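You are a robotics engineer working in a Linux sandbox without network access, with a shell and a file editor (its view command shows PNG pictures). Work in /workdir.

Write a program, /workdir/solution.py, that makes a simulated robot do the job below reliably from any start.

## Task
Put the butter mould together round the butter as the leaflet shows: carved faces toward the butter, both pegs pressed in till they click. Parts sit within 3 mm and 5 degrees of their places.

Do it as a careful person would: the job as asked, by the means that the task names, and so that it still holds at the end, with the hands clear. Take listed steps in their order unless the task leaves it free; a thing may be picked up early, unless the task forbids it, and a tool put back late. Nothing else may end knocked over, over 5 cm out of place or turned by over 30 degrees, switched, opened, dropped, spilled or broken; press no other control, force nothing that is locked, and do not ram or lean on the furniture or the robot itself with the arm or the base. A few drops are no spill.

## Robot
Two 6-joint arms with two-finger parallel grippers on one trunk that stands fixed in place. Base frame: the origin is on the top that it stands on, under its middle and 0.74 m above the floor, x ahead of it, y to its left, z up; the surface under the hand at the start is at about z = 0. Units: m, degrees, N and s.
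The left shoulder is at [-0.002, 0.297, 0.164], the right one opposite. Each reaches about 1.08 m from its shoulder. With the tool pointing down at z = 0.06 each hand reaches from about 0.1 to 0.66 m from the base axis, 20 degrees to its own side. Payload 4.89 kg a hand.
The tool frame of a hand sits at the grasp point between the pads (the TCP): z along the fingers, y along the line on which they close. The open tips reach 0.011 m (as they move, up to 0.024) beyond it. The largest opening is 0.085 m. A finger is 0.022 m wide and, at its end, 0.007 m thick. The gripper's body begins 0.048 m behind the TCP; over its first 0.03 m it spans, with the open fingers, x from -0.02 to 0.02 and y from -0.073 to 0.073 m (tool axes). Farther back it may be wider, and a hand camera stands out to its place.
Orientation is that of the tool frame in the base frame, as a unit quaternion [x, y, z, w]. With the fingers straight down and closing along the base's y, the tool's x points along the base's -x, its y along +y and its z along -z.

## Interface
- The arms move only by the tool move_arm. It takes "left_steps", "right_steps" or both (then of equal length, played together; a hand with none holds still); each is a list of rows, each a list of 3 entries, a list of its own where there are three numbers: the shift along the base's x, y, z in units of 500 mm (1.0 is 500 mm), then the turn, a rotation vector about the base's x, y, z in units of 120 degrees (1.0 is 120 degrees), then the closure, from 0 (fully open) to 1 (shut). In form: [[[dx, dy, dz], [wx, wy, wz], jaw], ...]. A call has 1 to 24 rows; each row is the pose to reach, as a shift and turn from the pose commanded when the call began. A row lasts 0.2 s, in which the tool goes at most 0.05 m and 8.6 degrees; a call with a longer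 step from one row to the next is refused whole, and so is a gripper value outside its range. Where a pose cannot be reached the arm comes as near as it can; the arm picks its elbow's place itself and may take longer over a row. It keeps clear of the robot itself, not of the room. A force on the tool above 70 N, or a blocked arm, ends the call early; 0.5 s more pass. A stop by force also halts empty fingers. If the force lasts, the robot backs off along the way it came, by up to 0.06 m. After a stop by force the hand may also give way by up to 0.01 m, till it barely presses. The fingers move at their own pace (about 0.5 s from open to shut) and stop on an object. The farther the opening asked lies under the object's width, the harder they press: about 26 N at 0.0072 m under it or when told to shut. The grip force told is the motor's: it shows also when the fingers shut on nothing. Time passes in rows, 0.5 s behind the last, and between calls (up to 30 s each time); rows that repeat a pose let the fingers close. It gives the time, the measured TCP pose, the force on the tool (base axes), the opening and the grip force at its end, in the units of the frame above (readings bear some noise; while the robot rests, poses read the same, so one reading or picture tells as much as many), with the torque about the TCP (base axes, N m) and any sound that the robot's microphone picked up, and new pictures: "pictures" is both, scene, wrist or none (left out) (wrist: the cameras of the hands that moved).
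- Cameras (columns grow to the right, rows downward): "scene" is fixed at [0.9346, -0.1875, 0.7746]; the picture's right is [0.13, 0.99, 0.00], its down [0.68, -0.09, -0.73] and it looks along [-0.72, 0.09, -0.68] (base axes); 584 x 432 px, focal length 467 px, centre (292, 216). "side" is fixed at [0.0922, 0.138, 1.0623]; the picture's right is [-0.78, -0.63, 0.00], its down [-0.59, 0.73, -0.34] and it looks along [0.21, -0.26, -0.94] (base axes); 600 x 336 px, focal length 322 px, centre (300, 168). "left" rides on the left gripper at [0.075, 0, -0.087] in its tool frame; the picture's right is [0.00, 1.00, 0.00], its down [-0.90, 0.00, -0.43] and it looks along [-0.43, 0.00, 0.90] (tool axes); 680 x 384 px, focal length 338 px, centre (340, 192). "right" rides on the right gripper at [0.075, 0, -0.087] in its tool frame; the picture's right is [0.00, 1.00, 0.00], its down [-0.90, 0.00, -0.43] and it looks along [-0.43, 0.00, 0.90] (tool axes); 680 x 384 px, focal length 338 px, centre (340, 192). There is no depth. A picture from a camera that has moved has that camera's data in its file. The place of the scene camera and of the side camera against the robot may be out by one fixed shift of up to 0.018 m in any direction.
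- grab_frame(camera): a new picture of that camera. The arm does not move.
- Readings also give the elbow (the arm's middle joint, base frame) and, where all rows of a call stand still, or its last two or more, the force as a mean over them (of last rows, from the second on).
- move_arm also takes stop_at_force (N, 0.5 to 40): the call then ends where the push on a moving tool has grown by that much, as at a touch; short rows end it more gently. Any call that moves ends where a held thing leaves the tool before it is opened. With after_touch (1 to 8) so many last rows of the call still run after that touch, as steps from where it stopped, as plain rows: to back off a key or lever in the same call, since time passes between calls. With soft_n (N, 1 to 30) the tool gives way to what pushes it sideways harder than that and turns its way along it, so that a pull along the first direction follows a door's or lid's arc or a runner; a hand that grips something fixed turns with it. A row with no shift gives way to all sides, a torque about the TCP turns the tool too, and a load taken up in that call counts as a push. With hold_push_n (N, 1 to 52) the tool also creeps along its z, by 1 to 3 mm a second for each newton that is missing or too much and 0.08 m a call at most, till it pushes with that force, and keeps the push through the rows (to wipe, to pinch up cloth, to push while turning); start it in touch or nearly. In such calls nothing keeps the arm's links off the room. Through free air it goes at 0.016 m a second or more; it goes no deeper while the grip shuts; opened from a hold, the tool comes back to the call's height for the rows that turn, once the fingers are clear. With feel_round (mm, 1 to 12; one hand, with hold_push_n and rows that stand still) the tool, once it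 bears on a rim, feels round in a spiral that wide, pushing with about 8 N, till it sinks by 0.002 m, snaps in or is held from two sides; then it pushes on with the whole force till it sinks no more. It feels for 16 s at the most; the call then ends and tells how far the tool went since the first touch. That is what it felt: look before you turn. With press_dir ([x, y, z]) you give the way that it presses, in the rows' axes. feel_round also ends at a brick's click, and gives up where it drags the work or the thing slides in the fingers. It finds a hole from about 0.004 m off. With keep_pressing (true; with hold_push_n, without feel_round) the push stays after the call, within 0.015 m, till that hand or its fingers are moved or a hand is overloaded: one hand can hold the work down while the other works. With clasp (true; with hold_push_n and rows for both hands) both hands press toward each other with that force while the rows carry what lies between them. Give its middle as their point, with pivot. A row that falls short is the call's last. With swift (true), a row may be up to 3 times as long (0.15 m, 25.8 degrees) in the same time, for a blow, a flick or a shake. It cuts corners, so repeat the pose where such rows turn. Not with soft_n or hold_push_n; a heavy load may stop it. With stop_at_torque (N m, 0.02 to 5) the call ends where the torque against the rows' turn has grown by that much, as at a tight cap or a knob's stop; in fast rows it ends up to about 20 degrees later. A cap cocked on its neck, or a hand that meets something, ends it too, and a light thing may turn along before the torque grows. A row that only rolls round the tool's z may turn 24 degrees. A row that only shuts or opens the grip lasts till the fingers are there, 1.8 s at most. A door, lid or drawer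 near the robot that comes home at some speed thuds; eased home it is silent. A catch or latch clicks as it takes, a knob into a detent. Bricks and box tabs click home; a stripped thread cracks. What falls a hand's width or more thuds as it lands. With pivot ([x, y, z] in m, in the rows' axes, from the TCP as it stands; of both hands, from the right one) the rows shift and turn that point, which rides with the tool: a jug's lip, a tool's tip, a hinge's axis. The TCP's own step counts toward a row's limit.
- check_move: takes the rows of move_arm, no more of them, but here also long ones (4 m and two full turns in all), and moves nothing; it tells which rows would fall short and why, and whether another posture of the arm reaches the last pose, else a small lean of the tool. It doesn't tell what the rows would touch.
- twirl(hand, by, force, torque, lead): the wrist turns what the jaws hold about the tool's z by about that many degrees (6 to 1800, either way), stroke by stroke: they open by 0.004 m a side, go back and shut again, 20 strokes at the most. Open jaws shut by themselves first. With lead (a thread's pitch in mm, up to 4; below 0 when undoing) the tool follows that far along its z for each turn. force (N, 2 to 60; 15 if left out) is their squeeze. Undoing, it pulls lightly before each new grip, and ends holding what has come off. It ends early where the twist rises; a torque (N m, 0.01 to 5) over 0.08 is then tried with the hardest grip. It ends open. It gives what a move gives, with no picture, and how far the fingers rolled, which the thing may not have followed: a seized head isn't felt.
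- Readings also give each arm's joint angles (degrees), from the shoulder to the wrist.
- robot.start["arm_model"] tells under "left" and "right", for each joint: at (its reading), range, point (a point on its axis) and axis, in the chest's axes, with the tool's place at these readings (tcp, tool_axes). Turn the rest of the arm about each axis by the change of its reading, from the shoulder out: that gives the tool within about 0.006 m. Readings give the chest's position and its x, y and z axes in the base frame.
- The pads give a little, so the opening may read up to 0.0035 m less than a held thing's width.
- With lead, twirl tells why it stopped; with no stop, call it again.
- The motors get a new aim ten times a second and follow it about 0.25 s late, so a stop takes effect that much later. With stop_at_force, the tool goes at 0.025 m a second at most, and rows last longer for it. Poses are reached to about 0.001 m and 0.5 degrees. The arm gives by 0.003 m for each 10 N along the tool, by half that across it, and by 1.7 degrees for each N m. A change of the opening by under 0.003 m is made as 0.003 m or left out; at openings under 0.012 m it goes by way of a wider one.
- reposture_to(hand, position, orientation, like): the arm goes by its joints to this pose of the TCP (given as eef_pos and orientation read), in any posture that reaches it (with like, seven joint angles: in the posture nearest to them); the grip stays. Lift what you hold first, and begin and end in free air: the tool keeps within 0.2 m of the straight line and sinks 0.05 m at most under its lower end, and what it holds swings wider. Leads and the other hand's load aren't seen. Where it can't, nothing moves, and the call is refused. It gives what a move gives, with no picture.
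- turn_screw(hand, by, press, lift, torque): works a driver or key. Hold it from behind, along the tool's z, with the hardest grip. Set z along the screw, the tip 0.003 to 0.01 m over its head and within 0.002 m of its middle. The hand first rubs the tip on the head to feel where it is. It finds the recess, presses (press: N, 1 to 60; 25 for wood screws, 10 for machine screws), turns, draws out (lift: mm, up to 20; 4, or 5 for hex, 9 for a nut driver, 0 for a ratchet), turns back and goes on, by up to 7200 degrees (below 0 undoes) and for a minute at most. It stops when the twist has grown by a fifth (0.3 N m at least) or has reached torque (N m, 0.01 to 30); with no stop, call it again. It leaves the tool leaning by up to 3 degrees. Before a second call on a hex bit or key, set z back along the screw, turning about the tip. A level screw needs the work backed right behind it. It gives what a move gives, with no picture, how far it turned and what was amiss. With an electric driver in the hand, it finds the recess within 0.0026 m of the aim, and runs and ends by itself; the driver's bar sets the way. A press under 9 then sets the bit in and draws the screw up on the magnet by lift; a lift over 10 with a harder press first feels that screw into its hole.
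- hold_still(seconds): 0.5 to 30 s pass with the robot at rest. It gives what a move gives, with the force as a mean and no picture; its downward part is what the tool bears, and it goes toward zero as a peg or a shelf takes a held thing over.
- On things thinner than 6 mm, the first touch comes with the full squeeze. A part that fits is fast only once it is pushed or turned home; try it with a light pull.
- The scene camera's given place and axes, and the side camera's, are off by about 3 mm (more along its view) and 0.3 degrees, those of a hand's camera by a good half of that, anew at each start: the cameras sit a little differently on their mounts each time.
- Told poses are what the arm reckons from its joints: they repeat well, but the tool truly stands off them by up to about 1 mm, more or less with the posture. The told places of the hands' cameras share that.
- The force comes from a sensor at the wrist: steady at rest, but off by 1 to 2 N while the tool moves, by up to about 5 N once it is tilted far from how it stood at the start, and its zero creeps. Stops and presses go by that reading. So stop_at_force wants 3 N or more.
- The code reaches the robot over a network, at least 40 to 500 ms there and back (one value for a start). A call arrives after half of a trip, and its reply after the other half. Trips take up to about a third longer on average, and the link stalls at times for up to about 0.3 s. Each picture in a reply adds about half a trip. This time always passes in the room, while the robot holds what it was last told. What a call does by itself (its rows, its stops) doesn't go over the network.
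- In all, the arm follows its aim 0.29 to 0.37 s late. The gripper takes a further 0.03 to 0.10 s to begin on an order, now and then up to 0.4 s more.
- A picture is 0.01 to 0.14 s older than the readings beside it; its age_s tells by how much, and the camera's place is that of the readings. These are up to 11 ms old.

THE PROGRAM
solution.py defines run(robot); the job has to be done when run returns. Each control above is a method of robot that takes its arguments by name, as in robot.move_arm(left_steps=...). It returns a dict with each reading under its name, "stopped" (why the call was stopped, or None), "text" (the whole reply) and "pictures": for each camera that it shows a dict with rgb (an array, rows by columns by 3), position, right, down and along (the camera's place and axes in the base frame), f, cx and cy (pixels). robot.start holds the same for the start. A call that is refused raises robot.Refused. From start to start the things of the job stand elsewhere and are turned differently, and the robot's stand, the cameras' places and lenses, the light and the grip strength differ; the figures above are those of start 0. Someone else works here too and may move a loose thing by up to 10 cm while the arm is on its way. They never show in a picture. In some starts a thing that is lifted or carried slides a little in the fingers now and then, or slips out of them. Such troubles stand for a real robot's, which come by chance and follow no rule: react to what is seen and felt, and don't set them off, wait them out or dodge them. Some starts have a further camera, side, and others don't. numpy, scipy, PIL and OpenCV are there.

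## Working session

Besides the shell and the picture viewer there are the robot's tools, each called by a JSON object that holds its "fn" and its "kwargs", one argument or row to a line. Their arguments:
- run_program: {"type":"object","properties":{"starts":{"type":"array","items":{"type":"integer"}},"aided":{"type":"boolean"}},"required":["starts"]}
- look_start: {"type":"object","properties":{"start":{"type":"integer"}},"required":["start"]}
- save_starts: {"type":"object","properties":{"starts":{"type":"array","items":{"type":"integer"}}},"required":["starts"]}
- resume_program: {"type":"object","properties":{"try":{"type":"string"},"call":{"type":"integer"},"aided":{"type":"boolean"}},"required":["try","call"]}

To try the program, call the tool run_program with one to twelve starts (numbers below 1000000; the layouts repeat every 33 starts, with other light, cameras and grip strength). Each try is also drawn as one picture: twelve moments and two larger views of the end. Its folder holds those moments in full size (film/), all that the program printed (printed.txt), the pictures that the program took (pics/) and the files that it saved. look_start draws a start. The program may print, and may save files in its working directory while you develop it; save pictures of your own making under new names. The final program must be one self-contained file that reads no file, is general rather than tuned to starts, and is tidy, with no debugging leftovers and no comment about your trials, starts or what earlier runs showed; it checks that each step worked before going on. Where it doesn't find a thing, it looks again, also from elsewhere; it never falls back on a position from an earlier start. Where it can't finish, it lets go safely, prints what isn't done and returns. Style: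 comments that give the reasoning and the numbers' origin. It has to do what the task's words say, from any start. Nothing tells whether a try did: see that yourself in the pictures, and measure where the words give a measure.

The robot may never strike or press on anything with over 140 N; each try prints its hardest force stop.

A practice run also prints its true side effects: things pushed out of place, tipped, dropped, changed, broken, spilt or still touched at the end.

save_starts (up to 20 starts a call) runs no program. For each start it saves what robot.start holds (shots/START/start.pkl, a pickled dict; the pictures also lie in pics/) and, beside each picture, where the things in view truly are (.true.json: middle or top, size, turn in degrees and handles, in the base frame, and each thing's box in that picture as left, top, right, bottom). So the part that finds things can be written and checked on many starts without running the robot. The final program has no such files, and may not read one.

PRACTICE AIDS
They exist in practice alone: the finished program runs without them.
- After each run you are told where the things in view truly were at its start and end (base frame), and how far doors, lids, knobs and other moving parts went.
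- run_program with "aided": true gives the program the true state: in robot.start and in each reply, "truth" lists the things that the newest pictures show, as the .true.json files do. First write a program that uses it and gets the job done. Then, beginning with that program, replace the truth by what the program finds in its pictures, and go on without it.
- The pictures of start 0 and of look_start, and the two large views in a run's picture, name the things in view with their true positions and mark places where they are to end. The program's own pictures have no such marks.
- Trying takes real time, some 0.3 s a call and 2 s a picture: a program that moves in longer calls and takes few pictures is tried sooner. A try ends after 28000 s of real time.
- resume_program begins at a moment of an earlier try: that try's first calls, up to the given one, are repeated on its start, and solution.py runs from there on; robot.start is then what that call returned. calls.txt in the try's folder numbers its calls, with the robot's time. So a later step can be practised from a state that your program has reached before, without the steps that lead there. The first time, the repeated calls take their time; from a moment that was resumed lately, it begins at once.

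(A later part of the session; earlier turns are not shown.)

```bash
cd /workdir; cat src/30_vision.py
```

```text
# ------------------------------------------------------------------------------------------------
# Seeing. Only the hand cameras are used: they come close, and they share the hand's own error.
# ------------------------------------------------------------------------------------------------

WORK_AREA = (0.06, 0.56, -0.66, 0.46)       # x from, to, y from, to: what the hands can get over
# How far off a guess may be, in mm and degrees: of what stands level, and of what may lie anyhow.
LEVEL, ANYHOW = (10, 10, 0.5, 0.5, 0.5, 15), (10, 10, 4, 12, 12, 15)

# In log(value + 14) of an sRGB picture a change of exposure or white balance is a mere offset.
TOE = 14.0
# Each material in the plane (log R/G, log G/B) of a balanced picture, from pixel statistics:
# hue (degrees), spread across it, saturation and its spread, log R and its spread.
MATERIALS = [(DARK, 35, 0.026, 0.25, 0.055, 4.00, 0.26),
             (CHERRY, 29, 0.040, 0.46, 0.080, 4.48, 0.30),
             (PALE, 61, 0.020, 0.32, 0.070, 4.55, 0.32),        # in the shade
             (PALE, 56, 0.012, 0.25, 0.045, 4.92, 0.16),        # facing the light
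             (YELLOW, 79, 0.025, 0.46, 0.060, 4.80, 0.30),
             (RED, 8, 0.040, 0.62, 0.120, 4.46, 0.26),
             (BLUE, -141, 0.030, 0.20, 0.050, 4.08, 0.28),
             (TABLE, 45, 0.015, 0.20, 0.040, 4.88, 0.20),
             (BLACK, 20, 0.040, 0.02, 0.050, 4.00, 0.70)]


def sample(image, pixels):
    """The image's values at these (column, row) positions, interpolated."""
    if not len(pixels):
        return np.zeros(pixels.shape[:-1] + image.shape[2:], np.float32)
    flat = np.asarray(pixels, np.float32).reshape(len(pixels), -1, 2)
    values = cv2.remap(image, flat, None, cv2.INTER_LINEAR, borderMode=cv2.BORDER_REPLICATE)
    return values.reshape(pixels.shape[:-1] + image.shape[2:])


class Camera:
    """What is learnt about one hand camera: its colour balance and its error on the mount."""

    def __init__(self):
        self.gain = np.ones(3, np.float32)
        self.mount = np.eye(4)

    def balance(self, views):
        """The blue board and the wooden top fill the work area; half-way between them lies grey."""
        x, y = np.mgrid[0.10:0.50:0.005, -0.60:0.40:0.005]
        ground = np.c_[x.ravel(), y.ravel(), np.zeros(x.size)]
        logs = []
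        for view in views:
            pixels = view.project(ground)
            logs.append(np.log(sample(view.rgb, pixels[view.shows(pixels)]) + TOE))
        logs = np.vstack(logs)
        warmth = logs[:, 0] - logs[:, 2]
        warm = warmth > np.percentile(warmth, [10, 85]).mean()
        grey = (np.median(logs[~warm], 0) + np.percentile(logs[warm], 62, axis=0)) / 2
        self.gain = (89 / np.exp(grey)).astype(np.float32)


class View:
    """One picture of a hand camera."""

    def __init__(self, picture, camera, tool, opening):
        self.camera, self.tool = camera, tool
        self.rgb = cv2.GaussianBlur(np.asarray(picture["rgb"], np.float32), (0, 0), 0.6)
        self.told = pose_of(np.transpose([picture[axis] for axis in ("right", "down", "along")]),
                            picture["position"])
        self.focal = picture["f"]
        self.centre = np.array([picture["cx"], picture["cy"]]) - 0.5
        self.free = 1 - self.mask([Thing(make_fingers(opening, margin=1), tool)])
        self.free[:3] = self.free[-3:] = self.free[:, :3] = self.free[:, -3:] = 0

    @property
    def pose(self):
        return self.told @ self.camera.mount

    @property
    def eye(self):
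        return self.pose[:3, 3]

    @cached_property
    def tones(self):
        return (self.rgb + TOE) * self.camera.gain

    @cached_property
    def belief(self):
        """For each material, the probability that a pixel shows it."""
        red, green, blue = cv2.split(np.log(cv2.GaussianBlur(self.tones, (0, 0), 0.8)))
        odds = [0.0] * (BLACK + 1)
        for tint, hue, across, saturation, along, light, spread in MATERIALS:
            c, s = float(np.cos(hue * DEG)), float(np.sin(hue * DEG))
            off = (((c * (green - blue) - s * (red - green)) / across) ** 2
                   + ((c * (red - green) + s * (green - blue) - saturation) / along) ** 2
                   + ((red - light) / spread) ** 2)
            odds[tint] += (1 + off / 9) ** -6 / (across * along * spread)       # Student's t
        total = sum(odds) + 0.3             # leaves room for colours that are none of these
        return [each / total for each in odds]

    def project(self, points):
        seen = apply(inverse(self.pose), points)
        return seen[..., :2] / np.maximum(seen[..., 2:], 0.005) * self.focal + self.centre

    def rays(self, pixels):
        seen = np.c_[(pixels - self.centre) / self.focal, np.ones(len(pixels))]
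        return unit(seen @ self.pose[:3, :3].T)

    def shows(self, pixels):
        """Whether these pixels are in the picture and not covered by the fingers."""
        return sample(self.free, pixels) > 0.99

    def mask(self, things):
        covered = np.zeros(self.rgb.shape[:2], np.float32)
        for thing in things:
            for hull in thing.shape.hulls:
                pixels = self.project(apply(thing.pose, hull)).round().astype(np.int32)
                cv2.fillConvexPoly(covered, cv2.convexHull(pixels), 1)
        return covered


def match_edges(thing, view, others, span):
    """Looks for the thing's visible edges within span pixels of where they should be.

    Gives a row for each edge point: the point, pixels across the edge for each metre that the
    point moves, the offset of the edge found, a weight, and whether it is part of the outline.
    """
    eye = view.eye
    points, ways = thing.shape.edges(apply(inverse(thing.pose), eye))
    points, ways = apply(thing.pose, points), ways @ thing.pose[:3, :3].T
    pixels = view.project(points)
    along = unit(view.project(points + 0.1 * MM * ways) - pixels)
    across = along[:, ::-1] * [-1, 1]
    keep = view.shows(pixels + 2 * across) & view.shows(pixels - 2 * across)
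    points, pixels, along, across = points[keep], pixels[keep], along[keep], across[keep]

    # A ray to the point and one to either side tell whether it is hidden, and what meets there.
    probes = np.vstack([pixels, pixels - 1.5 * across, pixels + 1.5 * across])
    depth, index, colour, normal = (a.reshape(3, len(pixels), *a.shape[1:])
                                    for a in cast([thing, *others], eye, view.rays(probes)))
    depth, far = np.minimum(depth, 9.0), length(points - eye)
    outline = colour[1] != colour[2]
    crease = ((normal[1] * normal[2]).sum(1) < 0.8) | (abs(depth[1] - depth[2]) > 5 * MM)
    covered = ((index[1:] > 0) & (depth[1:] < far - 3 * MM)).any(0)
    keep = (depth[0] > far - 0.5 * MM) & ~covered & (index[1:] == 0).any(0)
    keep &= outline | (crease & (span <= 4))        # creases are only told apart from close by
    if not keep.any():
        return np.zeros((0, 9))
    first = index[1] == 0
    own = np.where(first, colour[1], colour[2])[keep]
    across = np.where(first[:, None], across, -across)[keep]        # now it points outward
    points, pixels, along, outline = points[keep], pixels[keep], along[keep], outline[keep]

    offsets = np.arange(-span - 2.5, span + 2.6, 0.5)
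    line = pixels[:, None] + across[:, None] * offsets[:, None]
    tones = sum(sample(view.tones, line + k * along[:, None]) for k in (-1.5, 0, 1.5)) / 3
    mean = tones.mean(1, keepdims=True)
    step = (tones[:, 6:-4] - tones[:, 4:-6]) / length(mean)[..., None]
    # Shadows and grain change the brightness only, so an outline goes mostly by the change of tint.
    brighter = (step * unit(mean)).sum(2)
    strength = np.sqrt(length(step) ** 2 - np.where(outline, 0.9, 0.8)[:, None] * brighter ** 2)
    trust = np.full(strength.shape, 0.4)
    for tint in np.unique(own[outline]):
        rows = outline & (own == tint)
        belief = sample(view.belief[tint], line[rows])
        trust[rows] = (0.2 + 0.8 * belief[:, :-10]) * (1 - 0.8 * belief[:, 10:])

    offsets = offsets[5:-5]
    score = np.sqrt(strength) * trust * np.exp(-(offsets / span) ** 2)
    peaks = (strength[:, 1:-1] > strength[:, :-2]) & (strength[:, 1:-1] >= strength[:, 2:])
    rows, best = np.arange(len(points)), (score[:, 1:-1] * peaks).argmax(1) + 1
    before, at, after = (strength[rows, best + k] for k in (-1, 0, 1))
    offset = offsets[best] + np.clip((after - before) / (2 * at - before - after + 1e-9), -1, 1) / 4
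    weight = peaks.any(1) * trust[rows, best] * np.clip(at / 0.025 - 0.2, 0, 1)
    lever = np.stack([((view.project(points + 0.01 * MM * axis) - pixels) * across).sum(1)
                      for axis in np.eye(3)], 1) / (0.01 * MM)
    return np.c_[points, lever, offset, weight, outline]


def levers(matches, frame):
    """How the matches move with a shift (mm) and a turn (degrees) in the axes of frame."""
    arm, lever, axes = matches[:, :3] - frame[:3, 3], matches[:, 3:6], frame[:3, :3]
    return np.c_[lever @ axes * MM, np.cross(arm, lever) @ axes * DEG]


def nudge(change):
    return shift(*change[:3] * MM) @ turn(*change[3:])


def robust_step(jacobian, matches, span, stiffness, so_far):
    """One least squares step that ignores stray matches; stiffness pulls so_far back to zero."""
    step = np.zeros(len(so_far))
    for scale in (1.0, 0.6, 0.4, 0.3):
        left = matches[:, 6] - jacobian @ step
        weight = matches[:, 7] / (1 + (left / (scale * span)) ** 2) ** 2 * (2 / span) ** 2
        normal = jacobian.T @ (jacobian * weight[:, None]) + np.diag(stiffness)
        step = np.linalg.solve(normal, jacobian.T @ (weight * matches[:, 6]) - stiffness * so_far)
    return step


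class Sighting(Thing):
    """A thing at a pose, with how well the pictures bear that out."""

    def __init__(self, shape, pose, views, others):
        super().__init__(shape, pose)
        matches = np.vstack([match_edges(self, view, others, 4) for view in views])
        hits = np.minimum(1, matches[:, 7] / 0.35) * np.exp(-(matches[:, 6] / 1.5) ** 2)
        counts = np.where(matches[:, 8] > 0, 1, 0.15)
        self.seen = counts.sum()
        self.edge_share = hits @ counts / (self.seen + 3)
        self.colour_share = self.check_colours(views, others)

    def check_colours(self, views, others):
        """The share of it that has the right colour; a small red ledge counts as much as the rest."""
        points, distance, _ = self.shape.cloud
        points = apply(self.pose, points[distance < -0.8 * MM][:900])
        beliefs = {}
        for view in views:
            pixels = view.project(points)
            pixels = pixels[view.shows(pixels)]
            _, index, colour, _ = cast([self, *others], view.eye, view.rays(pixels))
            for tint in np.unique(colour[index == 0]):
                spots = pixels[(index == 0) & (colour == tint)]
                beliefs.setdefault(tint, []).extend(sample(view.belief[tint], spots))
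        counts = [min(len(each), 25) for each in beliefs.values()]
        return np.dot([np.mean(each) for each in beliefs.values()], counts) / (sum(counts) + 1e-9)

    @property
    def quality(self):
        return self.edge_share * min(1.0, self.colour_share / 0.7)


def fit(thing, views, others, slack, spans=(10, 6, 4, 3, 2), frame=None):
    """Moves the thing onto its edges in the views.

    slack says how far off it may well be: shifts (mm) and turns (degrees) in the axes of frame,
    which by default are the base's axes at its middle.
    """
    frame = shift(*thing.middle) if frame is None else frame
    within = inverse(frame) @ thing.pose
    change, stiffness = np.zeros(6), 1 / np.square(slack, dtype=float)
    for span in spans:
        moved = Thing(thing.shape, frame @ nudge(change) @ within)
        matches = np.vstack([match_edges(moved, view, others, span) for view in views])
        jacobian = levers(matches, frame @ shift(*change[:3] * MM))
        change += robust_step(jacobian, matches, span, stiffness, change)
    return Sighting(thing.shape, frame @ nudge(change) @ within, views, others)


def calibrate(camera, views, things, others):
    """Finds the camera's mount error: the one with which views from all sides agree on the things."""
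    # The mount is good to about 2 mm and 0.2 degrees; what stands on the board is level and at
    # its height, which fixes the one direction that turning the hand does not reveal.
    slack = [2, 2, 3, 0.2, 0.2, 0.2] + [4, 4, 0.3, 0.1, 0.1, 2] * len(things)
    change, stiffness = np.zeros(len(slack)), 1 / np.square(slack)
    frames = [shift(*thing.middle) for thing in things]
    within = [inverse(frame) @ thing.pose for frame, thing in zip(frames, things)]
    camera.mount = np.eye(4)
    for span in (10, 6, 4, 3, 2, 2):
        blocks, found = [], []
        for view, (k, thing) in itertools.product(views, enumerate(things)):
            matches = match_edges(thing, view, [t for t in things + others if t is not thing], span)
            block = np.zeros((len(matches), len(slack)))
            block[:, :6] = -levers(matches, view.pose)
            block[:, 6 * k + 6:6 * k + 12] = levers(matches, frames[k])
            blocks.append(block)
            found.append(matches)
        change += robust_step(np.vstack(blocks), np.vstack(found), span, stiffness, change)
        camera.mount = nudge(change[:6])
        for k, thing in enumerate(things):
            thing.pose = frames[k] @ nudge(change[6 * k + 6:6 * k + 12]) @ within[k]


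def propose_upright(shape, views, known, area):
    """The likeliest upright poses in area: where the shape's colours fill it and end at its skin."""
    cell = 4 * MM
    pad = int((length(shape.corners).max() + 30 * MM) / cell)
    xs = np.arange(area[0] - pad * cell, area[1] + pad * cell, cell)
    ys = np.arange(area[2] - pad * cell, area[3] + pad * cell, cell)
    ground = np.stack([*np.meshgrid(xs, ys, indexing="ij"), np.zeros((len(xs), len(ys)))], 2)
    unexplained = [view.free * (1 - cv2.dilate(view.mask(known), np.ones((5, 5)))) for view in views]
    layers = {}

    def layer(tint, level):
        """How much the views agree on this colour, over the whole area at one height."""
        if (tint, level) not in layers:
            total, seen = 0.0, 0.3
            for view, usable in zip(views, unexplained):
                pixels = view.project(ground + [0, 0, level * cell])
                weight = sample(usable, pixels)
                total, seen = total + weight * sample(view.belief[tint], pixels), seen + weight
            layers[tint, level] = total / seen
        return layers[tint, level]

    points, distance, colours = shape.cloud
    inside = np.flatnonzero(distance < -1.5 * MM)[:90]
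    around = np.flatnonzero(abs(distance - 10 * MM) < 3 * MM)[:110]
    chosen = np.r_[inside, around]
    votes = np.r_[np.full(len(inside), 1 / len(inside)), np.full(len(around), -1 / len(around))]

    found = []
    for yaw in range(0, 360, 12):
        pose = shift(z=BOARD_TOP) @ turn(z=yaw)
        score = np.zeros((len(xs) - 2 * pad, len(ys) - 2 * pad), np.float32)
        cells = np.round(apply(pose, points[chosen]) / cell).astype(int)
        for (i, j, level), tint, vote in zip(cells, colours[chosen], votes.tolist()):
            score += vote * layer(tint, level)[pad + i:i - pad, pad + j:j - pad]
        for _ in range(3):
            i, j = np.unravel_index(score.argmax(), score.shape)
            found.append((score[i, j], Thing(shape, shift(xs[pad + i], ys[pad + j]) @ pose)))
            score[max(0, i - 8):i + 9, max(0, j - 8):j + 9] = -1
    return best_apart([entry for entry in found if entry[0] > 0.1])


def propose_tumbled(shape, views, known, area, random):
    """The likeliest poses of a part that may lie or lean anyhow, also on top of other things.

    Random poses climb toward those in which its outline covers the most of its own colours.
    """
    points, normals, colours = (each[:150] for each in shape.skin)
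    points, tints = points - shape.middle, np.unique(colours)
    channel = (colours[:, None] == tints) / np.sqrt((colours[:, None] == tints).mean(0))
    maps = [evidence(view, tints, known) for view in views]

    def score(axes, middles):
        where = (points @ axes.transpose(0, 2, 1) + middles[:, None]).astype(np.float32)
        facing, total = (normals @ axes.transpose(0, 2, 1)).astype(np.float32), 0.0
        for view, image in zip(views, maps):
            values, to_eye = sample(image, view.project(where)), view.eye - where
            far = length(to_eye)
            size = np.maximum(0, (facing * to_eye).sum(2)) / far ** 3 * (far < values[..., -1] + 5 * MM)
            total = total + (size * (values[..., :-1] * channel).sum(2)).sum(1)
        return total

    spots = random.uniform((area[0], area[2], 0), (area[1], area[3], 0.16), (200, 300, 3))
    promise = sum(sample(image, view.project(spots))[..., :-1].max(2) for view, image in zip(views, maps))
    spots = spots.reshape(-1, 3)[np.argsort(-promise.ravel())[:250]]
    axes = Rotation.random(4000, random).as_matrix()
    middles = random.choice(spots, 4000) - np.einsum("nij,nj->ni", axes, random.choice(points, 4000))
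    scores = score(axes, middles)
    for count, tries, strides in ((200, 6, (8, 8, 6, 6, 5, 4, 4)), (32, 16, np.geomspace(5, 0.7, 14))):
        axes, middles, scores = (each[np.argsort(-scores)[:count]] for each in (axes, middles, scores))
        for stride in strides:
            steps = random.normal(0, stride * MM, (2, count * tries, 3))
            turns = Rotation.from_rotvec(steps[0] * 2 / shape.reach).as_matrix()
            new_axes, new_middles = turns @ axes.repeat(tries, 0), steps[1] + middles.repeat(tries, 0)
            new = score(new_axes, new_middles)
            best = new.reshape(count, tries).argmax(1) + np.arange(count) * tries
            best = best[new[best] > scores]
            axes[best // tries], middles[best // tries] = new_axes[best], new_middles[best]
            scores[best // tries] = new[best]
    return best_apart([(value, Thing(shape, pose_of(turned, middle) @ shift(*-shape.middle)))
                       for value, turned, middle in zip(scores, axes, middles) if value > 0])


def evidence(view, tints, known):
    """For each pixel, how it speaks for something new of each tint, and how far the known is."""
    rows, columns = view.free.shape
    pixels = np.stack(np.meshgrid(np.arange(0.5, columns, 2), np.arange(0.5, rows, 2)), 2)
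    rays = view.rays(pixels.reshape(-1, 2))
    depth, _, colour, _ = cast(known, view.eye, rays)
    depth = np.minimum(depth, view.eye[2] / np.maximum(0.1, -rays[:, 2]))
    depth, colour = (cv2.resize(np.float32(each).reshape(pixels.shape[:2]), (columns, rows),
                                interpolation=cv2.INTER_NEAREST) for each in (depth, colour))
    layers = []
    for tint in tints:
        explained = cv2.dilate(np.float32(colour == tint), np.ones((5, 5)))
        gain = np.minimum(view.belief[tint] - 0.35, 1 - explained) * view.free
        layers.append(cv2.GaussianBlur(gain, (0, 0), 2))
    return np.dstack([*layers, depth]).astype(np.float32)


def best_apart(scored):
    """The five best of these (score, thing) that clearly differ."""
    best = []
    for _, thing in sorted(scored, key=lambda entry: -entry[0]):
        if len(best) < 5 and not any(is_near(thing, other.pose, 20 * MM, 30) for other in best):
            best.append(thing)
    return best


def find_board(views, others):
    """The largest blue patch at the board's height, turned so that its x points away from the robot."""
    ground = np.mgrid[0:0.7:0.004, -0.8:0.6:0.004, BOARD_TOP:1].squeeze().transpose(1, 2, 0)
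    blue, seen = (sum(sample(view.free * weigh(view), view.project(ground)) for view in views)
                  for weigh in (lambda view: view.belief[BLUE], lambda view: 1))
    patches = cv2.morphologyEx(np.uint8(blue > 0.4 * seen), cv2.MORPH_OPEN, np.ones((5, 5)))
    count, labels, sizes, _ = cv2.connectedComponentsWithStats(patches)
    if count < 2:
        return None
    patch = ground[labels == 1 + sizes[1:, cv2.CC_STAT_AREA].argmax()]
    middle, (first, second), yaw = cv2.minAreaRect(np.float32(patch[:, :2]))
    yaw = (yaw + (first > second) * 90 + 90) % 180 - 90
    return fit(Thing(BOARD, shift(*middle) @ turn(z=yaw)), views, others, LEVEL, (30, 20, 10, 6, 4))


def misfit(thing, pose):
    """How far (m, degrees) the thing is from pose, allowing for its symmetry."""
    shape = thing.shape
    apart = length(thing.middle - apply(pose, shape.middle))
    if shape is PEG:
        return apart, angle_between(thing.pose[:3, 2], pose[:3, 2])
    return apart, min(length(turn_of(inverse(pose @ same) @ thing.pose)) for same in shape.alike)


def is_near(thing, pose, distance, angle):
    apart, turned = misfit(thing, pose)
    return apart <= distance and turned <= angle
```

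```bash
cd /workdir; cat src/40_arm.py src/50_scene.py
```

```text
# ------------------------------------------------------------------------------------------------
# Moving
# ------------------------------------------------------------------------------------------------

FULL_OPENING = 85 * MM
CAMERA = (0.075, 0, -0.087)         # in the tool's frame
DOWN = turn(y=180)                  # the fingers straight down, closing along y
ROW_SHIFT, ROW_TURN = 20 * MM, 7.0  # an easy pace: a row may go 50 mm and 8.6 degrees
# From arm_model: the wrist's middle lies this far behind the TCP, beyond the fourth axis and off
# the arm's plane; upper arm and forearm together are 0.817 m, less what keeps the elbow bent.
WRIST_BACK, WRIST_OUT, WRIST_ASIDE, STRETCH = 0.242, 0.100, 0.134, 0.78


class Setback(Exception):
    """Something did not go as meant; things have to be looked at afresh."""


def at_height(pose, z):
    return shift(z=z - pose[2, 3]) @ pose


def yaw_and_lean(pose):
    """Splits a tool's turn into turn(z=yaw) @ turn(*lean) @ DOWN."""
    _, _, z, w = Rotation.from_matrix((pose @ DOWN)[:3, :3]).as_quat()
    yaw = 2 * np.arctan2(z, w) / DEG
    return yaw, turn_of(turn(z=-yaw) @ pose @ DOWN)


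def straight(start, goal, stride=ROW_SHIFT):
    way, turned = goal[:3, 3] - start[:3, 3], turn_of(inverse(start) @ goal)
    count = int(max(length(way), length(turned) / ROW_TURN * ROW_SHIFT) / stride) + 1
    return [shift(*way * k / count) @ start @ turn(*turned * k / count) for k in range(1, count + 1)]


class Relief:
    """The height of things over the work area, spread sideways by margin (shrunk, if negative)."""
    CELL, CORNER, SIZE = 3 * MM, np.array([-0.05, -0.8]), (280, 480)

    def __init__(self, things, margin):
        self.ground = np.indices(self.SIZE).T * self.CELL + self.CORNER
        eye = np.array([0.3, 0.0, 100.0])       # so high that its rays are as good as vertical
        rays = unit(np.pad(self.ground.reshape(-1, 2), ((0, 0), (0, 1))) - eye)
        heights = np.maximum(0, eye[2] + cast(things, eye, rays)[0] * rays[:, 2])
        disc = cv2.getStructuringElement(cv2.MORPH_ELLIPSE, (2 * round(abs(margin) / self.CELL) + 1,) * 2)
        spread = cv2.dilate if margin > 0 else cv2.erode
        self.heights = spread(np.float32(heights).reshape(self.ground.shape[:2]), disc)

    def depth(self, points):
        """How far the deepest of these points lies under it; for a stack of such sets, of each."""
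        cells = np.rint((points[..., :2] - self.CORNER) / self.CELL).astype(int)
        cells = np.clip(cells, 0, np.subtract(self.SIZE, 1))
        return (self.heights[cells[..., 1], cells[..., 0]] - points[..., 2]).max(-1)


class Arm:
    """One arm with its gripper and camera."""

    def __init__(self, robot, side):
        self.robot, self.side = robot, side
        self.sign = 1 if side == "left" else -1
        first_joint = robot.start["arm_model"][side]["point"][0]
        self.shoulder = np.add(robot.start["chest position"], [*first_joint[:2], 0])
        self.camera = Camera()
        self.jaw, self.clicks = 0.0, 0
        self.read(robot.start)

    def read(self, reply):
        self.pose = pose_of(Rotation.from_quat(reply[self.side + "_orientation"]).as_matrix(),
                            reply[self.side + "_eef_pos"])
        self.opening = reply[self.side + "_grip_width"]
        self.squeeze = reply[self.side + "_finger_force"]
        self.force = np.array(reply[self.side + "_force"])
        self.clicks += any(sound in str(reply.get("heard")) for sound in ("snap", "click"))

    def look(self):
        picture = self.robot.grab_frame(camera=self.side)["pictures"][self.side]
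        return View(picture, self.camera, self.pose, self.opening)

    def radius(self, points):
        return length(points[..., :2] - self.shoulder[:2])

    def wrist(self, poses):
        """For one pose or many: the bearing of the arm's plane, the last joint's twist, WRIST's pose."""
        middle = poses[..., :3, 3] - WRIST_BACK * poses[..., :3, 2]
        x, y, _ = (middle - self.shoulder).T
        bearing = np.arctan2(y, x) + self.sign * np.arcsin(np.minimum(1, WRIST_ASIDE / np.hypot(x, y)))
        normal = np.stack([-np.sin(bearing), np.cos(bearing), 0 * bearing], -1)
        outward, inward = unit(np.cross(poses[..., :3, 2], normal)), self.sign * normal
        twist = np.arctan2(*(-(outward * poses[..., :3, k]).sum(-1) for k in (1, 0)))
        frames = poses.copy()
        frames[..., :3, :] = np.stack([outward, inward, np.cross(outward, inward), middle], -1)
        return bearing / DEG, twist / DEG, frames

    def strain(self, poses):
        """How awkward each pose is: least with the tool upright at half reach, inf beyond the limits."""
        _, twist, frames = self.wrist(poses)
        stretch = length(frames[:, :3] @ [-WRIST_OUT, WRIST_ASIDE, 0, 1] - self.shoulder)
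        lean, radius = angle_between(poses[:, :3, 2], [0, 0, -1]), self.radius(poses[:, :3, 3])
        possible = (lean < 62) & (abs(twist) < 163) & (0.2 < stretch) & (stretch < STRETCH)
        return np.where(possible, (lean / 25) ** 2 + abs(twist) / 900 + 3 * abs(radius - 0.5), np.inf)

    def body(self, pose, opening):
        return [Thing(make_hand(round(opening, 3)), pose), Thing(WRIST, self.wrist(pose)[2])]

    def across(self, start, goal):
        """A straight line, ends included, with the wrist turning the way that its stops allow."""
        ends = []
        for pose in (start, goal):
            (yaw, lean), (bearing, twist, _) = yaw_and_lean(pose), self.wrist(pose)
            ends.append(np.r_[pose[:3, 3], yaw + 360 * round((bearing + twist - yaw) / 360), lean])
        change = ends[1] - ends[0]
        count = max(length(change[:3]) / ROW_SHIFT, (abs(change[3]) + length(change[4:])) / ROW_TURN)
        return [shift(*at[:3]) @ turn(z=at[3]) @ turn(*at[4:]) @ DOWN
                for at in np.linspace(*ends, int(count) + 2)]

    def lift(self, pose, relief, load=None):
        """How far the tool must rise from pose to pass the relief; load is a thing in its frame.

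        A load is kept low, as a careful person keeps it, and the empty hand goes well clear.
        """
        points = [thing.feelers for thing in self.body(pose, FULL_OPENING / 2)]
        points.append(apply(pose, load.feelers if load else make_hand(FULL_OPENING).corners))
        return relief.depth(np.vstack(points)) + (15 if load else 30) * MM

    def route(self, start, goal, relief, load=None):
        """Straight up, over the relief in one hump with ramps to either side, and straight down."""
        poses = self.across(start, goal)
        needed = [pose[2, 3] + self.lift(pose, relief, load) for pose in poses]
        needed[0], needed[-1] = max(needed[0], start[2, 3]), max(needed[-1], goal[2, 3])
        one_hump = np.minimum(np.maximum.accumulate(needed), np.maximum.accumulate(needed[::-1])[::-1])
        rows = np.arange(len(poses))
        poses = [at_height(pose, (one_hump - ROW_SHIFT * abs(rows - k)).max())
                 for k, pose in enumerate(poses)]
        return straight(start, poses[0], 10 * MM) + poses[1:] + straight(poses[-1], goal, 10 * MM)

    def steps(self, poses):
        # Rows count from the pose last commanded. In free air that is the pose read, but for a
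        # small error that every move then takes back.
        rows, before = [], np.zeros(3)
        for pose in poses:
            turned = turn_of(pose @ inverse(self.pose))
            if length(turned - before) > 180:       # it has passed half a turn
                turned -= 360 * unit(turned)
            rows.append([((pose[:3, 3] - self.pose[:3, 3]) / 0.5).tolist(), (turned / 120).tolist(), self.jaw])
            before = turned
        return {self.side + "_steps": rows}

    def reaches(self, *legs):
        """Whether the arm can follow these lists of poses, by the 24 rows that a check takes."""
        every = sum(map(len, legs)) // (24 - len(legs)) + 1
        poses = [pose for leg in legs for pose in leg[::-every][::-1]]
        try:
            return "fall short" not in self.robot.check_move(**self.steps(poses))["text"]
        except self.robot.Refused:
            return False

    def play(self, poses, **options):
        """Goes through the poses; gives the reason if that was stopped."""
        for k in range(0, len(poses), 24):
            if not is_at(self.pose, poses[k], 48 * MM, 8.4):
                raise Setback("the arm fell short")
            reply = self.robot.move_arm(**self.steps(poses[k:k + 24]), **options)
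            self.read(reply)
            if reply["stopped"]:
                return reply["stopped"]
        return None

    def follow(self, poses, **options):
        """Goes through the poses, where nothing should be in the way."""
        stopped = self.play(poses, **options)
        if stopped or not is_at(self.pose, poses[-1], 12 * MM, 5):
            raise Setback(stopped or "the arm fell short")

    def move(self, goal, stride=ROW_SHIFT, **options):
        self.follow(straight(self.pose, goal, stride), **options)

    def settle(self, goal):
        """Moves to goal and takes out the millimetre by which a single move may miss it."""
        for _ in range(3):
            if not is_at(self.pose, goal, 0.3 * MM, 0.15):
                self.move(goal, 10 * MM)

    def swing(self, bearings):
        """Goes round its base by these bearings, high enough to pass the leaflet (0.27 m)."""
        poses = straight(self.pose, at_height(self.pose, max(self.pose[2, 3], 0.21)))
        for bearing in bearings:
            goal = shift(*self.shoulder[:2]) @ turn(z=bearing) @ shift(0.38, 0, 0.34) @ DOWN
            poses += self.across(poses[-1], goal)[1:]
        self.follow(poses)

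    def ask_opening(self, opening):
        """Sets the opening that the next move brings along."""
        self.jaw = float(np.clip(1 - opening / FULL_OPENING, 0, 1))

    def open_to(self, opening):
        self.ask_opening(opening)
        if self.play([self.pose] * 2):      # a stop halts the fingers half-way
            self.play([self.pose] * 2)


# ------------------------------------------------------------------------------------------------
# The leaflet's steps, and what is known to stand where
# ------------------------------------------------------------------------------------------------

# seat: the part's place in the foot's frame. way: (outward, up) in mm from there; the first point
# leaves 15 mm for a part that has slid in the fingers, the second is just clear of the mould.
# shut_in_by: the step after which the part can neither move nor be seen well.
Step = namedtuple("Step", "shape seat way shut_in_by")
STEPS = [
    Step(BLOCK, shift(z=12 * MM), [(0, 33), (0, 22)], 1),
    Step(BUTTER, shift(z=42 * MM), [(0, 18), (0, 6)], 5),
    # Sides keep away from the butter until they are below it. The wide ones go against the rim,
    # because the narrow ones have only 1 mm of play between them.
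    *(Step(WIDE, turn(z=yaw) @ shift(0, 33.6 * MM, 18 * MM), [(20, 27), (8, 18), (-0.8, 16), (-0.8, 5)], 6)
      for yaw in (0, 180)),
    *(Step(NARROW, turn(z=yaw) @ shift(0, 43.2 * MM, 18 * MM), [(1.5, 105), (1.5, 94), (1.5, 22), (-0.4, 16)], 6)
      for yaw in (90, -90)),
    Step(HOOP, shift(z=78 * MM), [(0, 48), (0, 36)], 7),
    Step(PEG, shift(EAR * MM, 0, 13 * MM), [(0, 96), (0, 85)], 8),
    Step(PEG, shift(-EAR * MM, 0, 13 * MM), [(0, 96), (0, 85)], 9),
    Step(PLUNGER, shift(z=88 * MM), [(0, 35), (0, 24)], None)]
# The task allows 3 mm and 5 degrees; the rest is left for the error of measuring.
SEAT_SHIFT, SEAT_TURN = 2.5 * MM, 3.5
# Parts with a colour of their own come first, large pale ones before those that fit inside them.
SEARCH_ORDER = (HOOP, PLUNGER, BUTTER, PEG, PEG, WIDE, WIDE, NARROW, NARROW, BLOCK)
# A right pose has a quality of 0.7 to 0.95, a wrong one of less than 0.5.
CREDIBLE, CONVINCING = 0.52, 0.72


@lru_cache(maxsize=None)
def make_mould(steps):
    """The foot with the parts of these steps as one shape; not the butter, which has more play."""
    mould = make_foot()
    for shape, seat, *_ in (STEPS[k] for k in steps if STEPS[k].shape is not BUTTER):
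        for hull, colour in zip(shape.hulls, shape.colours):
            mould.add_solid(apply(seat, hull), colour)
        mould.edge_points += list(apply(seat, shape.edge_points))
        mould.edge_ways += list(shape.edge_ways @ seat[:3, :3].T)
        mould.edge_radii += shape.edge_radii
    return mould


def look_alikes(part):
    """The part turned over in every way that leaves its outline nearly the same."""
    points, distance, _ = part.shape.cloud
    centre, size = points[distance < 0].mean(0), np.ptp(part.shape.corners, axis=0)
    return [Thing(part.shape, part.pose @ pose_of(axes, centre) @ shift(*-centre))
            for axes in Rotation.create_group("O").as_matrix()
            if np.allclose(abs(axes) @ size, size, rtol=0.15)]


class Scene:
    def __init__(self):
        self.board = self.foot = None
        self.holders, self.loose = [], []
        self.seated = {}                        # number of the step: its part
        self.random = np.random.default_rng(0)

    def things(self, *but):
        every = [self.foot, *self.seated.values(), *self.loose, *self.holders]
        return [thing for thing in every if thing and thing not in but]

    def obstacles(self, *but):
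        return self.things(*but) + [self.board, Thing(BEYOND, self.board.pose)]

    def missing(self):
        known = Counter(thing.shape for thing in self.things())
        return list((Counter(SEARCH_ORDER) - known).elements())

    def seat(self, number):
        return self.foot.pose @ STEPS[number].seat

    def move_mould(self, pose):
        self.foot.pose = pose
        for number, part in self.seated.items():
            part.pose = self.seat(number)

    def align(self, views, *held):
        """Finds the mould near its last place (the foot slides at a touch); false if it isn't there."""
        level = shift(*self.foot.pose[:2, 3], BOARD_TOP) @ turn(z=yaw_of(self.foot.pose))
        within = [part for part in self.seated.values() if part.shape is not BUTTER]
        seen = fit(Thing(make_mould(tuple(sorted(self.seated))), level), views,
                   self.things(self.foot, *within) + list(held), (3, 3, 0.3, 0.05, 0.05, 1.5),
                   (16, 10, 6, 4, 3, 2))
        if seen.edge_share > CREDIBLE:
            self.move_mould(seen.pose)
        return seen.edge_share > CREDIBLE

    def find_mould(self, views):
        known = self.things(self.foot, *self.seated.values())
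        found = self.search(FOOT, views, known, WORK_AREA)
        # The bar is lower here: the cameras are yet to be calibrated, or parts hide the foot.
        if not found or found.edge_share < 0.35:
            raise Setback("the mould's foot is not to be seen")
        self.foot = self.foot or found
        self.move_mould(max((found.pose @ same for same in FOOT.alike),
                            key=lambda pose: pose[:3, 0] @ self.foot.pose[:3, 0]))

    def search(self, shape, views, known, area):
        """The best sighting of such a part among what is not yet known, if there is any."""
        def upright(guess):
            holder = [Thing(HOLDERS[shape], guess.pose)] if shape in HOLDERS and not self.board else []
            return fit(guess, views, known + holder, LEVEL if shape in (FOOT, *HOLDERS) else ANYHOW, spans)

        def merit(seen):
            # Looks alone don't tell where a ledge is that faces down, but it can't be in the board.
            overlap = -gap([seen], known + [self.board]) if self.board else 0
            return seen.quality - 0.02 * max(0, overlap / MM - 1)

        spans = (12, 10, 6, 4, 3)
        found = sorted(map(upright, propose_upright(shape, views, known, area)), key=merit)[-1:]
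        found += [upright(Thing(shape, best.pose @ turn(z=yaw))) for best in found for yaw in (-10, 10)]
        if self.board and shape is not FOOT:
            found += [fit(guess, views, known, ANYHOW, spans)
                      for guess in propose_tumbled(shape, views, known, area, self.random)]
            found += [fit(guess, views, known, ANYHOW, spans)
                      for best in sorted(found, key=merit)[-1:] for guess in look_alikes(best)]
        return max(found, key=merit, default=None)

    def find_missing(self, views, area=WORK_AREA):
        for shape in self.missing():
            part = self.search(shape, views, self.things(), area)
            if part and part.quality > CREDIBLE:
                self.loose.append(part)
                if shape in HOLDERS and not self.board:
                    self.holders.append(Thing(HOLDERS[shape], part.pose))
        self.sort_in()

    def confirm(self, part, views):
        """Whether the part is about where it was thought to be; corrects its pose."""
        others = self.things(part)
        old = Sighting(part.shape, part.pose, views, others)
        if old.seen < 20:
            return True
        new = fit(part, views, others, (3, 3, 1, 3, 3, 5), (16, 10, 6, 4, 3))
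        if new.edge_share > old.edge_share + 0.08:
            part.pose = new.pose
        stayed = is_near(part, old.pose, SEAT_SHIFT, SEAT_TURN)
        return max(old.edge_share, new.edge_share) > CREDIBLE if stayed else new.quality > CONVINCING

    def review(self, views, point, radius):
        """Checks the parts round point that may have moved, and forgets those that are gone."""
        for number in [k for k in self.seated if STEPS[k].shut_in_by not in self.seated]:
            self.loose.append(self.seated.pop(number))
        self.loose = [part for part in self.loose
                      if length(part.middle[:2] - point[:2]) > radius or self.confirm(part, views)]
        self.sort_in()

    def sort_in(self):
        """Counts the parts that are in their places as seated."""
        for (number, step), part in itertools.product(enumerate(STEPS), list(self.loose)):
            if part.shape is step.shape and is_near(part, self.seat(number), SEAT_SHIFT, SEAT_TURN):
                self.loose.remove(part)
                self.seated[number] = part
        self.move_mould(self.foot.pose)

    def ground(self, part):
        """Takes out the cameras' error in height for a part that lies on the board or the top."""
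        points = part.feelers
        on_board = self.board.distance(points * [1, 1, 0] + [0, 0, BOARD_TOP / 2]) < -2 * MM
        sunk = (on_board * BOARD_TOP - points[:, 2]).max()
        if -1.5 * MM < sunk < 4 * MM:
            part.pose = shift(z=sunk) @ part.pose

    def free_spots(self, *but):
        """The three roomiest places on the board, away from its far edge and from the arms' bases."""
        x, y = np.mgrid[-0.09:0.061:0.01, -0.27:0.271:0.01].reshape(2, -1)
        points = apply(self.board.pose, np.c_[x, y, np.full(len(x), BOARD_TOP)])
        taken = np.vstack([thing.feelers[:, :2] for thing in self.things(*but)])
        room, spots = KDTree(taken).query(points[:, :2])[0] - 0.1 * abs(y), []
        for _ in range(3):
            spots.append(points[room.argmax()])
            room[length(points - spots[-1]) < 0.12] = -1
        return spots
```

```bash
cd /workdir; cat src/60_plan.py; cat dev/hook.py
```

```text
# ------------------------------------------------------------------------------------------------
# Choosing how to grip a part and where to take it
# ------------------------------------------------------------------------------------------------

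# Where a part can be pinched: a point between the pads (mm), the line on which they close, the
# width there (mm), and a cost that is 0 for the grip that a person would choose.
X, Y, Z = turn(z=90), np.eye(4), turn(x=90)
PINCHES = {
    BLOCK: [((0, 0, 25), Y, 55, 0), ((0, 0, 25), X, 75, 1), ((0, 0, 10), Y, 55, 1), ((0, 0, 10), X, 75, 2),
            ((0, 0, 15), Z, 30, 1)],
    BUTTER: [((0, 0, 26), Y, 52, 0), ((0, 0, 26), X, 72, 0), ((0, 0, 23), Z, 46, 3)],
    WIDE: [((0, 0, 83), Y, 10, 0), ((0, 0, 7), Y, 10, 1), ((0, 8, 55), X, 72, 0),
           *(((x, 0, z), Y, 10, 2) for x in (-38, 38) for z in (12, 35, 80))],
    NARROW: [((0, 0, 83), Y, 10, 0), ((0, 0, 7), Y, 10, 1), *(((0, 0, z), X, 55, 2) for z in (65, 45, 20)),
             *(((x, 0, z), Y, 10, 2) for x in (-20, 20) for z in (35, 78))],
    HOOP: [*(((x, 0, 10), Y, 28, 0) for x in (-EAR, EAR)), *(((x, 0, 8), Z, 16, 2) for x in (-EAR, EAR)),
           *(((0, y, 10), Y, 14, 2) for y in (-46, 46)), *(((0, y, 8), Z, 16, 2) for y in (-46, 46))],
    PEG: [*(((0, 0, 93), line, 22, 0) for line in (X, Y)),
          *(((0, 0, z), line, 10, 2) for line in (X, Y) for z in (65, 25))],
    PLUNGER: [((0, 0, 48), X, 30, 0), ((0, 0, 48), Y, 30, 0), ((0, 0, 6), Y, 54, 3), ((0, 0, 6), X, 74, 3)]}

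# The turns (rotation vectors) in which a part rests on the board: upright, and on a side.
STANCES = {BLOCK: [(0, 0), (90, 0), (0, 90)],
           BUTTER: [(0, 0), (90, 0), (0, 90)],
           WIDE: [(0, 0), (90, 0), (0, 90), (0, -90)],
           NARROW: [(0, 0), (90, 0), (-83.3, 0), (0, 90), (0, -90)],
           HOOP: [(0, 0), (180, 0)],
           PEG: [(86, 0), (-86, 0), (0, 86), (0, -86)],
           PLUNGER: [(0, 0), (104, 0), (-104, 0)]}

# The part is to end at foot @ place @ stance, coming by way as in STEPS.
Goal = namedtuple("Goal", "place stance way in_mould")
# grip is the tool's pose in the part's frame; the fingers come in at opening and close on width.
Move = namedtuple("Move", "cost arm grip width opening goal")
RELEASE = 6 * MM        # the fingers open only this much to let go, as other parts stand close by


@lru_cache(maxsize=None)
def grips(shape):
    """For each pinch, with the hand coming from any side: width, tool poses, costs and directions."""
    bites = np.array(list(itertools.product(range(0, 360, 15), (0, 5, -5, 10, -10), range(8, -25, -3))))
    offsets = np.array([turn(y=pitch) @ shift(aside * MM, 0, deep * MM) for pitch, aside, deep in bites])
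    found = []
    for aim, line, width, cost in PINCHES[shape]:
        tips = shift(*np.multiply(aim, MM)) @ line @ offsets

        def distances(xs, ys, zs):
            points = apply(tips, np.array(list(itertools.product(ys, xs, zs)))[:, [1, 0, 2]] * MM)
            return shape.distances(points.reshape(-1, 3)).min(0).reshape(len(tips), len(ys), -1)

        under_pads = distances(range(-10, 11, 4), (width / 2 - 1.5, 1.5 - width / 2), range(-1, -30, -3))
        bearing = (under_pads < 0).sum(2).min(1)        # each point stands for 12 square mm
        fingers = distances(range(-11, 12, 11), (width / 2 + 2, -2 - width / 2), range(0, -36, -7))
        # The inner links close in on the part from 32 mm behind the tips on, sooner when wide open.
        links = distances((-18, 0, 18), (0.4 * width, -0.4 * width), range(-21 if width > 60 else -32, -70, -9))
        good = (bearing >= 2) & (fingers.min((1, 2)) > 0.5 * MM) & (links.min((1, 2)) > 0)
        poses = tips[good] @ shift(z=-tip_reach(width * MM))
        costs = cost + 4 / bearing[good] + 0.12 * abs(bites[good, 1]) + 0.3 * (8 - bites[good, 2])
        # Either way round, but rather with the camera on the side where it sees more of the part.
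        poses = np.vstack([poses, poses @ HALF_TURN])
        costs = np.tile(costs, 2) + 15 * length(apply(poses, [CAMERA])[:, 0] - shape.middle)
        found.append((width * MM, poses, costs, np.r_[bites[good, 0], bites[good, 0] + 360]))
    return found


class Planner:
    """Weighs the ways of moving one part among the other things, by the models alone."""

    def __init__(self, scene, part, whim):
        self.scene, self.shape, self.whim = scene, part.shape, whim
        self.obstacles, self.spots = scene.obstacles(part), scene.free_spots(part)
        self.relief = Relief(self.obstacles, -3 * MM)

    def rough_costs(self, arm, tools, width):
        costs = arm.strain(tools)
        possible = np.isfinite(costs)
        buried = self.relief.depth(apply(tools[possible], make_hand(width).corners)) > -0.3 * MM
        costs[possible] += np.where(buried, np.inf, 0)
        return costs

    def squeeze_in(self, arm, pose, grip, width, opening):
        """The cost of the tightest place as the hand comes to the part at pose, or leaves it."""
        room = gap(arm.body(pose @ grip, width), self.obstacles)
        for back in (0, 15 * MM, 45 * MM):
            if room > 0.3 * MM:
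                hand = arm.body(pose @ grip @ shift(z=-back), opening)
                room = min(room, gap(hand, self.obstacles), 10 * gap(hand, [Thing(self.shape, pose)]))
        return 0.25 * max(0, 6 - room / MM) if room > 0.3 * MM else np.inf

    def moves(self, arm, pose, goals, count):
        """Up to count good and different moves from pose to any of the goals."""
        ends = [self.scene.foot.pose @ goal.place @ goal.stance for goal in goals]
        choices = []
        for pinch, (width, poses, costs, sides) in enumerate(grips(self.shape)):
            # After a setback the whim grows, so that the same move isn't tried again and again.
            costs = costs + self.whim * self.scene.random.random(720)[sides]
            costs += self.rough_costs(arm, pose @ poses, width)
            usable = np.flatnonzero(np.isfinite(costs))
            for end, end_pose in enumerate(ends):
                totals = costs[usable] + self.rough_costs(arm, end_pose @ poses[usable], width)
                choices += [(cost, pinch, k, end) for cost, k in zip(totals, usable) if cost < np.inf]

        found, ways_in, tried = [], {}, Counter()
        for cost, pinch, k, end in sorted(choices):
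            width, poses, _, sides = grips(self.shape)[pinch]
            if len(found) == count or len(ways_in) > 150:
                break
            if tried[pinch, sides[k]] >= 12 or tried[pinch, sides[k], end]:
                continue
            if (pinch, k) not in ways_in:
                ways_in[pinch, k] = min((self.squeeze_in(arm, pose, poses[k], width, opening) + extra, opening)
                                        for opening, extra in ((min(FULL_OPENING, width + 18 * MM), 0),
                                                               (width + 7 * MM, 0.4)))
            if ways_in[pinch, k][0] < np.inf:
                cost += ways_in[pinch, k][0] + self.squeeze_in(arm, ends[end], poses[k], width, width + RELEASE)
                tried[pinch, sides[k]] += 6 if cost < np.inf else 1
                if cost < np.inf:
                    tried[pinch, sides[k], end] = 1
                    found.append(Move(cost, arm, poses[k], width, ways_in[pinch, k][1], goals[end]))
        return found

    def rests(self, upright):
        """The goals on free spots of the board, in the upright stances or in the others."""
        goals = []
        for stance in (turn(*vector) for vector in STANCES[self.shape]):
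            corners = apply(stance, self.shape.corners)
            stance = shift(*-apply(stance, self.shape.middle)[:2], -corners[:, 2].min()) @ stance
            for spot, yaw in itertools.product(self.spots, range(0, 360, 45)):
                place = shift(*spot) @ turn(z=yaw)
                if ((abs(stance[2, 2]) > 0.9) == upright
                        and gap([Thing(self.shape, place @ stance)], self.obstacles[:-2]) > 10 * MM):
                    goals.append(Goal(inverse(self.scene.foot.pose) @ place, stance, [(0, 25), (0, 8)], False))
        return goals

    def stages(self, arms, seats):
        """Lists of goals, best first: the seat, then rests from which a new grip gets the part on."""
        better = seats
        yield seats
        for upright in (True, False):
            goals = [goal for goal in self.rests(upright) if not seats or any(
                self.moves(arm, self.scene.foot.pose @ goal.place @ goal.stance, better, 1) for arm in arms)]
            better = better + goals
            yield goals


# ---- dev hook ----
import pickle as _pk, traceback as _tb, sys as _sys, time as _time
np.set_printoptions(precision=1, suppress=True, linewidth=200)
_SHOTS = []; _FITS = []; _STATES = []; _N = [0]
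_LOG = open("log.txt", "w")
_print = print
def print(*a, **k):
    _print(*a, file=_LOG, flush=True)
    if not str(a[0]).startswith((" ", "survey", "cpu")): _print(" ".join(map(str, a)).replace("Setback with the ", "")[:90 if a[0] != "CRASH" else 600])
def _wrap(cls, name):
    def deco(f):
        old = getattr(cls, name)
        setattr(cls, name, lambda self, *a, **k: f(old, self, *a, **k))
    return deco
def _look(self):
    rep = self.robot.grab_frame(camera=self.side)
    pic = dict(rep["pictures"][self.side])
    v = View(pic, self.camera, self.pose, self.opening)
    pic.update(tag=_sys._getframe(1).f_code.co_name, side=self.side, tp=self.pose[:3, 3].copy(), tR=self.pose[:3, :3].copy(), w=self.opening, truth=rep.get("truth"), mount=self.camera.mount, gain=self.camera.gain)
    v.index = len(_SHOTS); v.truth = rep.get("truth"); _SHOTS.append(pic)
    return v
Arm.look = _look
_fit = fit
def fit(thing, views, others, slack, *a, **k):
    r = _fit(thing, views, others, slack, *a, **k)
    f = _sys._getframe(1)
    while f.f_code.co_name.startswith("<") or f.f_code.co_name == "upright": f = f.f_back
    who = f.f_code.co_name
    if who not in ("search", "measure"): _note(who, thing, r, views, others)
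    if who == "measure": _M.append((r, views, others))
    return r
_M = []
def _note(who, thing, r, views, others):
    d = inverse(thing.pose @ shift(*thing.shape.middle)) @ r.pose @ shift(*thing.shape.middle)
    print(f"       {who} {thing.shape.name} v{views[0].index}-{views[-1].index} e{r.edge_share:.2f} c{r.colour_share:.2f} n{r.seen:.0f} moved", d[:3, 3] / MM, turn_of(d))
    _FITS.append((who, thing.shape.name, thing.pose.copy(), r.pose.copy(), [v.index for v in views], [(o.shape.name, o.pose.copy()) for o in others]))
@_wrap(Job, "measure")
def _(old, self, goal):
    _M.clear(); before = Thing(self.hold.load.shape, self.arm.pose @ self.hold.load.pose)
    try: old(self, goal)
    finally:
        if _M:
            best = max(_M, key=lambda m: m[0].edge_share); _note("measure", before, *best)
@_wrap(Scene, "search")
def _(old, self, shape, views, known, area):
    t = _time.process_time(); r = old(self, shape, views, known, area)
    if self.board:
        if r: _note("search", r, r, views, known); print("   found", shape.name, r.middle / MM, "up", r.pose[2, :3] * 10, "yaw", round(yaw_of(r.pose)), f"q{r.quality:.2f} cpu{_time.process_time()-t:.0f}")
        else: print("   found no", shape.name)
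    return r
def _state(self):
    s = self.scene; d = lambda t: (t.shape.name, t.pose.copy())
    return dict(board=s.board.pose, foot=s.foot.pose, holders=[(k.name, t.pose) for t in s.holders for k in HOLDERS if HOLDERS[k] is t.shape], loose=[d(t) for t in s.loose], seated=list(s.seated), clicked=set(self.clicked), unchecked=self.unchecked, arm=self.arm.side, cams=[(a.camera.gain, a.camera.mount) for a in self.arms], shot=len(_SHOTS), time=self.arm.reply["time"])
@_wrap(Job, "survey")
def _(old, self):
    old(self)
    print("survey", " ".join(f"{t.shape.name[:4]}{getattr(t,'quality',0):.2f}" for t in [self.scene.foot, self.scene.board] + self.scene.loose), self.scene.board.middle / MM, *[a.camera.mount[:3, 3] / MM for a in self.arms])
@_wrap(Job, "take_stock")
def _(old, self, after):
    if self.scene.board: _STATES.append(_state(self)); print("   state", len(_STATES) - 1, "t", self.arm.reply["time"], "shot", len(_SHOTS))
    old(self, after)
@_wrap(Job, "choose")
def _(old, self, part, *a):
    _STATES.append(_state(self)); t = _time.process_time(); r = old(self, part, *a)
    if r:
        m = r[0]; end = self.tool_at(m.goal, inverse(m.grip), (0, 0))
        print(f"  PLAN s{len(_STATES)-1} {part.shape.name} {m.arm.side} cost {m.cost:.1f} w{m.width/MM:.0f}/{m.opening/MM:.0f} tip", apply(m.grip, (0, 0, tip_reach(m.width))) / MM, f"lean {angle_between((part.pose @ m.grip)[:3, 2], (0, 0, -1)):.0f}>{angle_between(end[:3, 2], (0, 0, -1)):.0f}", "seat" if m.goal.in_mould else f"rest {end[:2, 3] / MM} up {m.goal.stance[2, :3]}", f"cpu{_time.process_time()-t:.0f}", "t", self.arm.reply["time"])
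    return r
@_wrap(Job, "lower")
def _(old, self, poses):
    r = old(self, poses); print(f"     lowered {r/MM:.1f}", self.arm.force, "BLOCKED" * int(r > 3.5 * MM)); return r
@_wrap(Arm, "open_to")
def _(old, self, w):
    old(self, w); print(f"       grip {w/MM:.1f} -> {self.opening/MM:.1f} F{self.squeeze}", self.force)
@_wrap(Arm, "read")
def _(old, self, reply):
    old(self, reply); self.reply = reply
    x = {k: str(v)[-60:] for k, v in reply.items() if v and k in ("stopped", "heard") and "as much as was asked" not in str(v)}
    if x: print("     REPLY", self.side, x, self.pose[:3, 3] / MM, self.force, round(self.opening / MM, 1), 't', reply['time'])
class _Robot:
    def __init__(self, robot): self._r = robot
    def __getattr__(self, name): return getattr(self._r, name)
    def check_move(self, **k):
        try: r = self._r.check_move(**k)
        except self._r.Refused as e: print("       check REFUSED", str(e)[:200]); raise
        if "fall short" in r["text"]: print("       check", len(list(k.values())[0]), r["text"][:170].replace("hand would fall short", "").replace("(1 is at the shoulder)", ""))
        return r
#EXTRA
_run = run
def run(robot):
    try:
        _run(_Robot(robot))
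    except Exception:
        print('CRASH', _tb.format_exc()[-500:]); print(' ', _tb.format_exc())
    _pk.dump(_SHOTS, open("shots.pkl", "wb")); _pk.dump(_FITS, open("fits.pkl", "wb")); _pk.dump(_STATES, open("states.pkl", "wb"))
    print("cpu", round(_time.process_time()))
```

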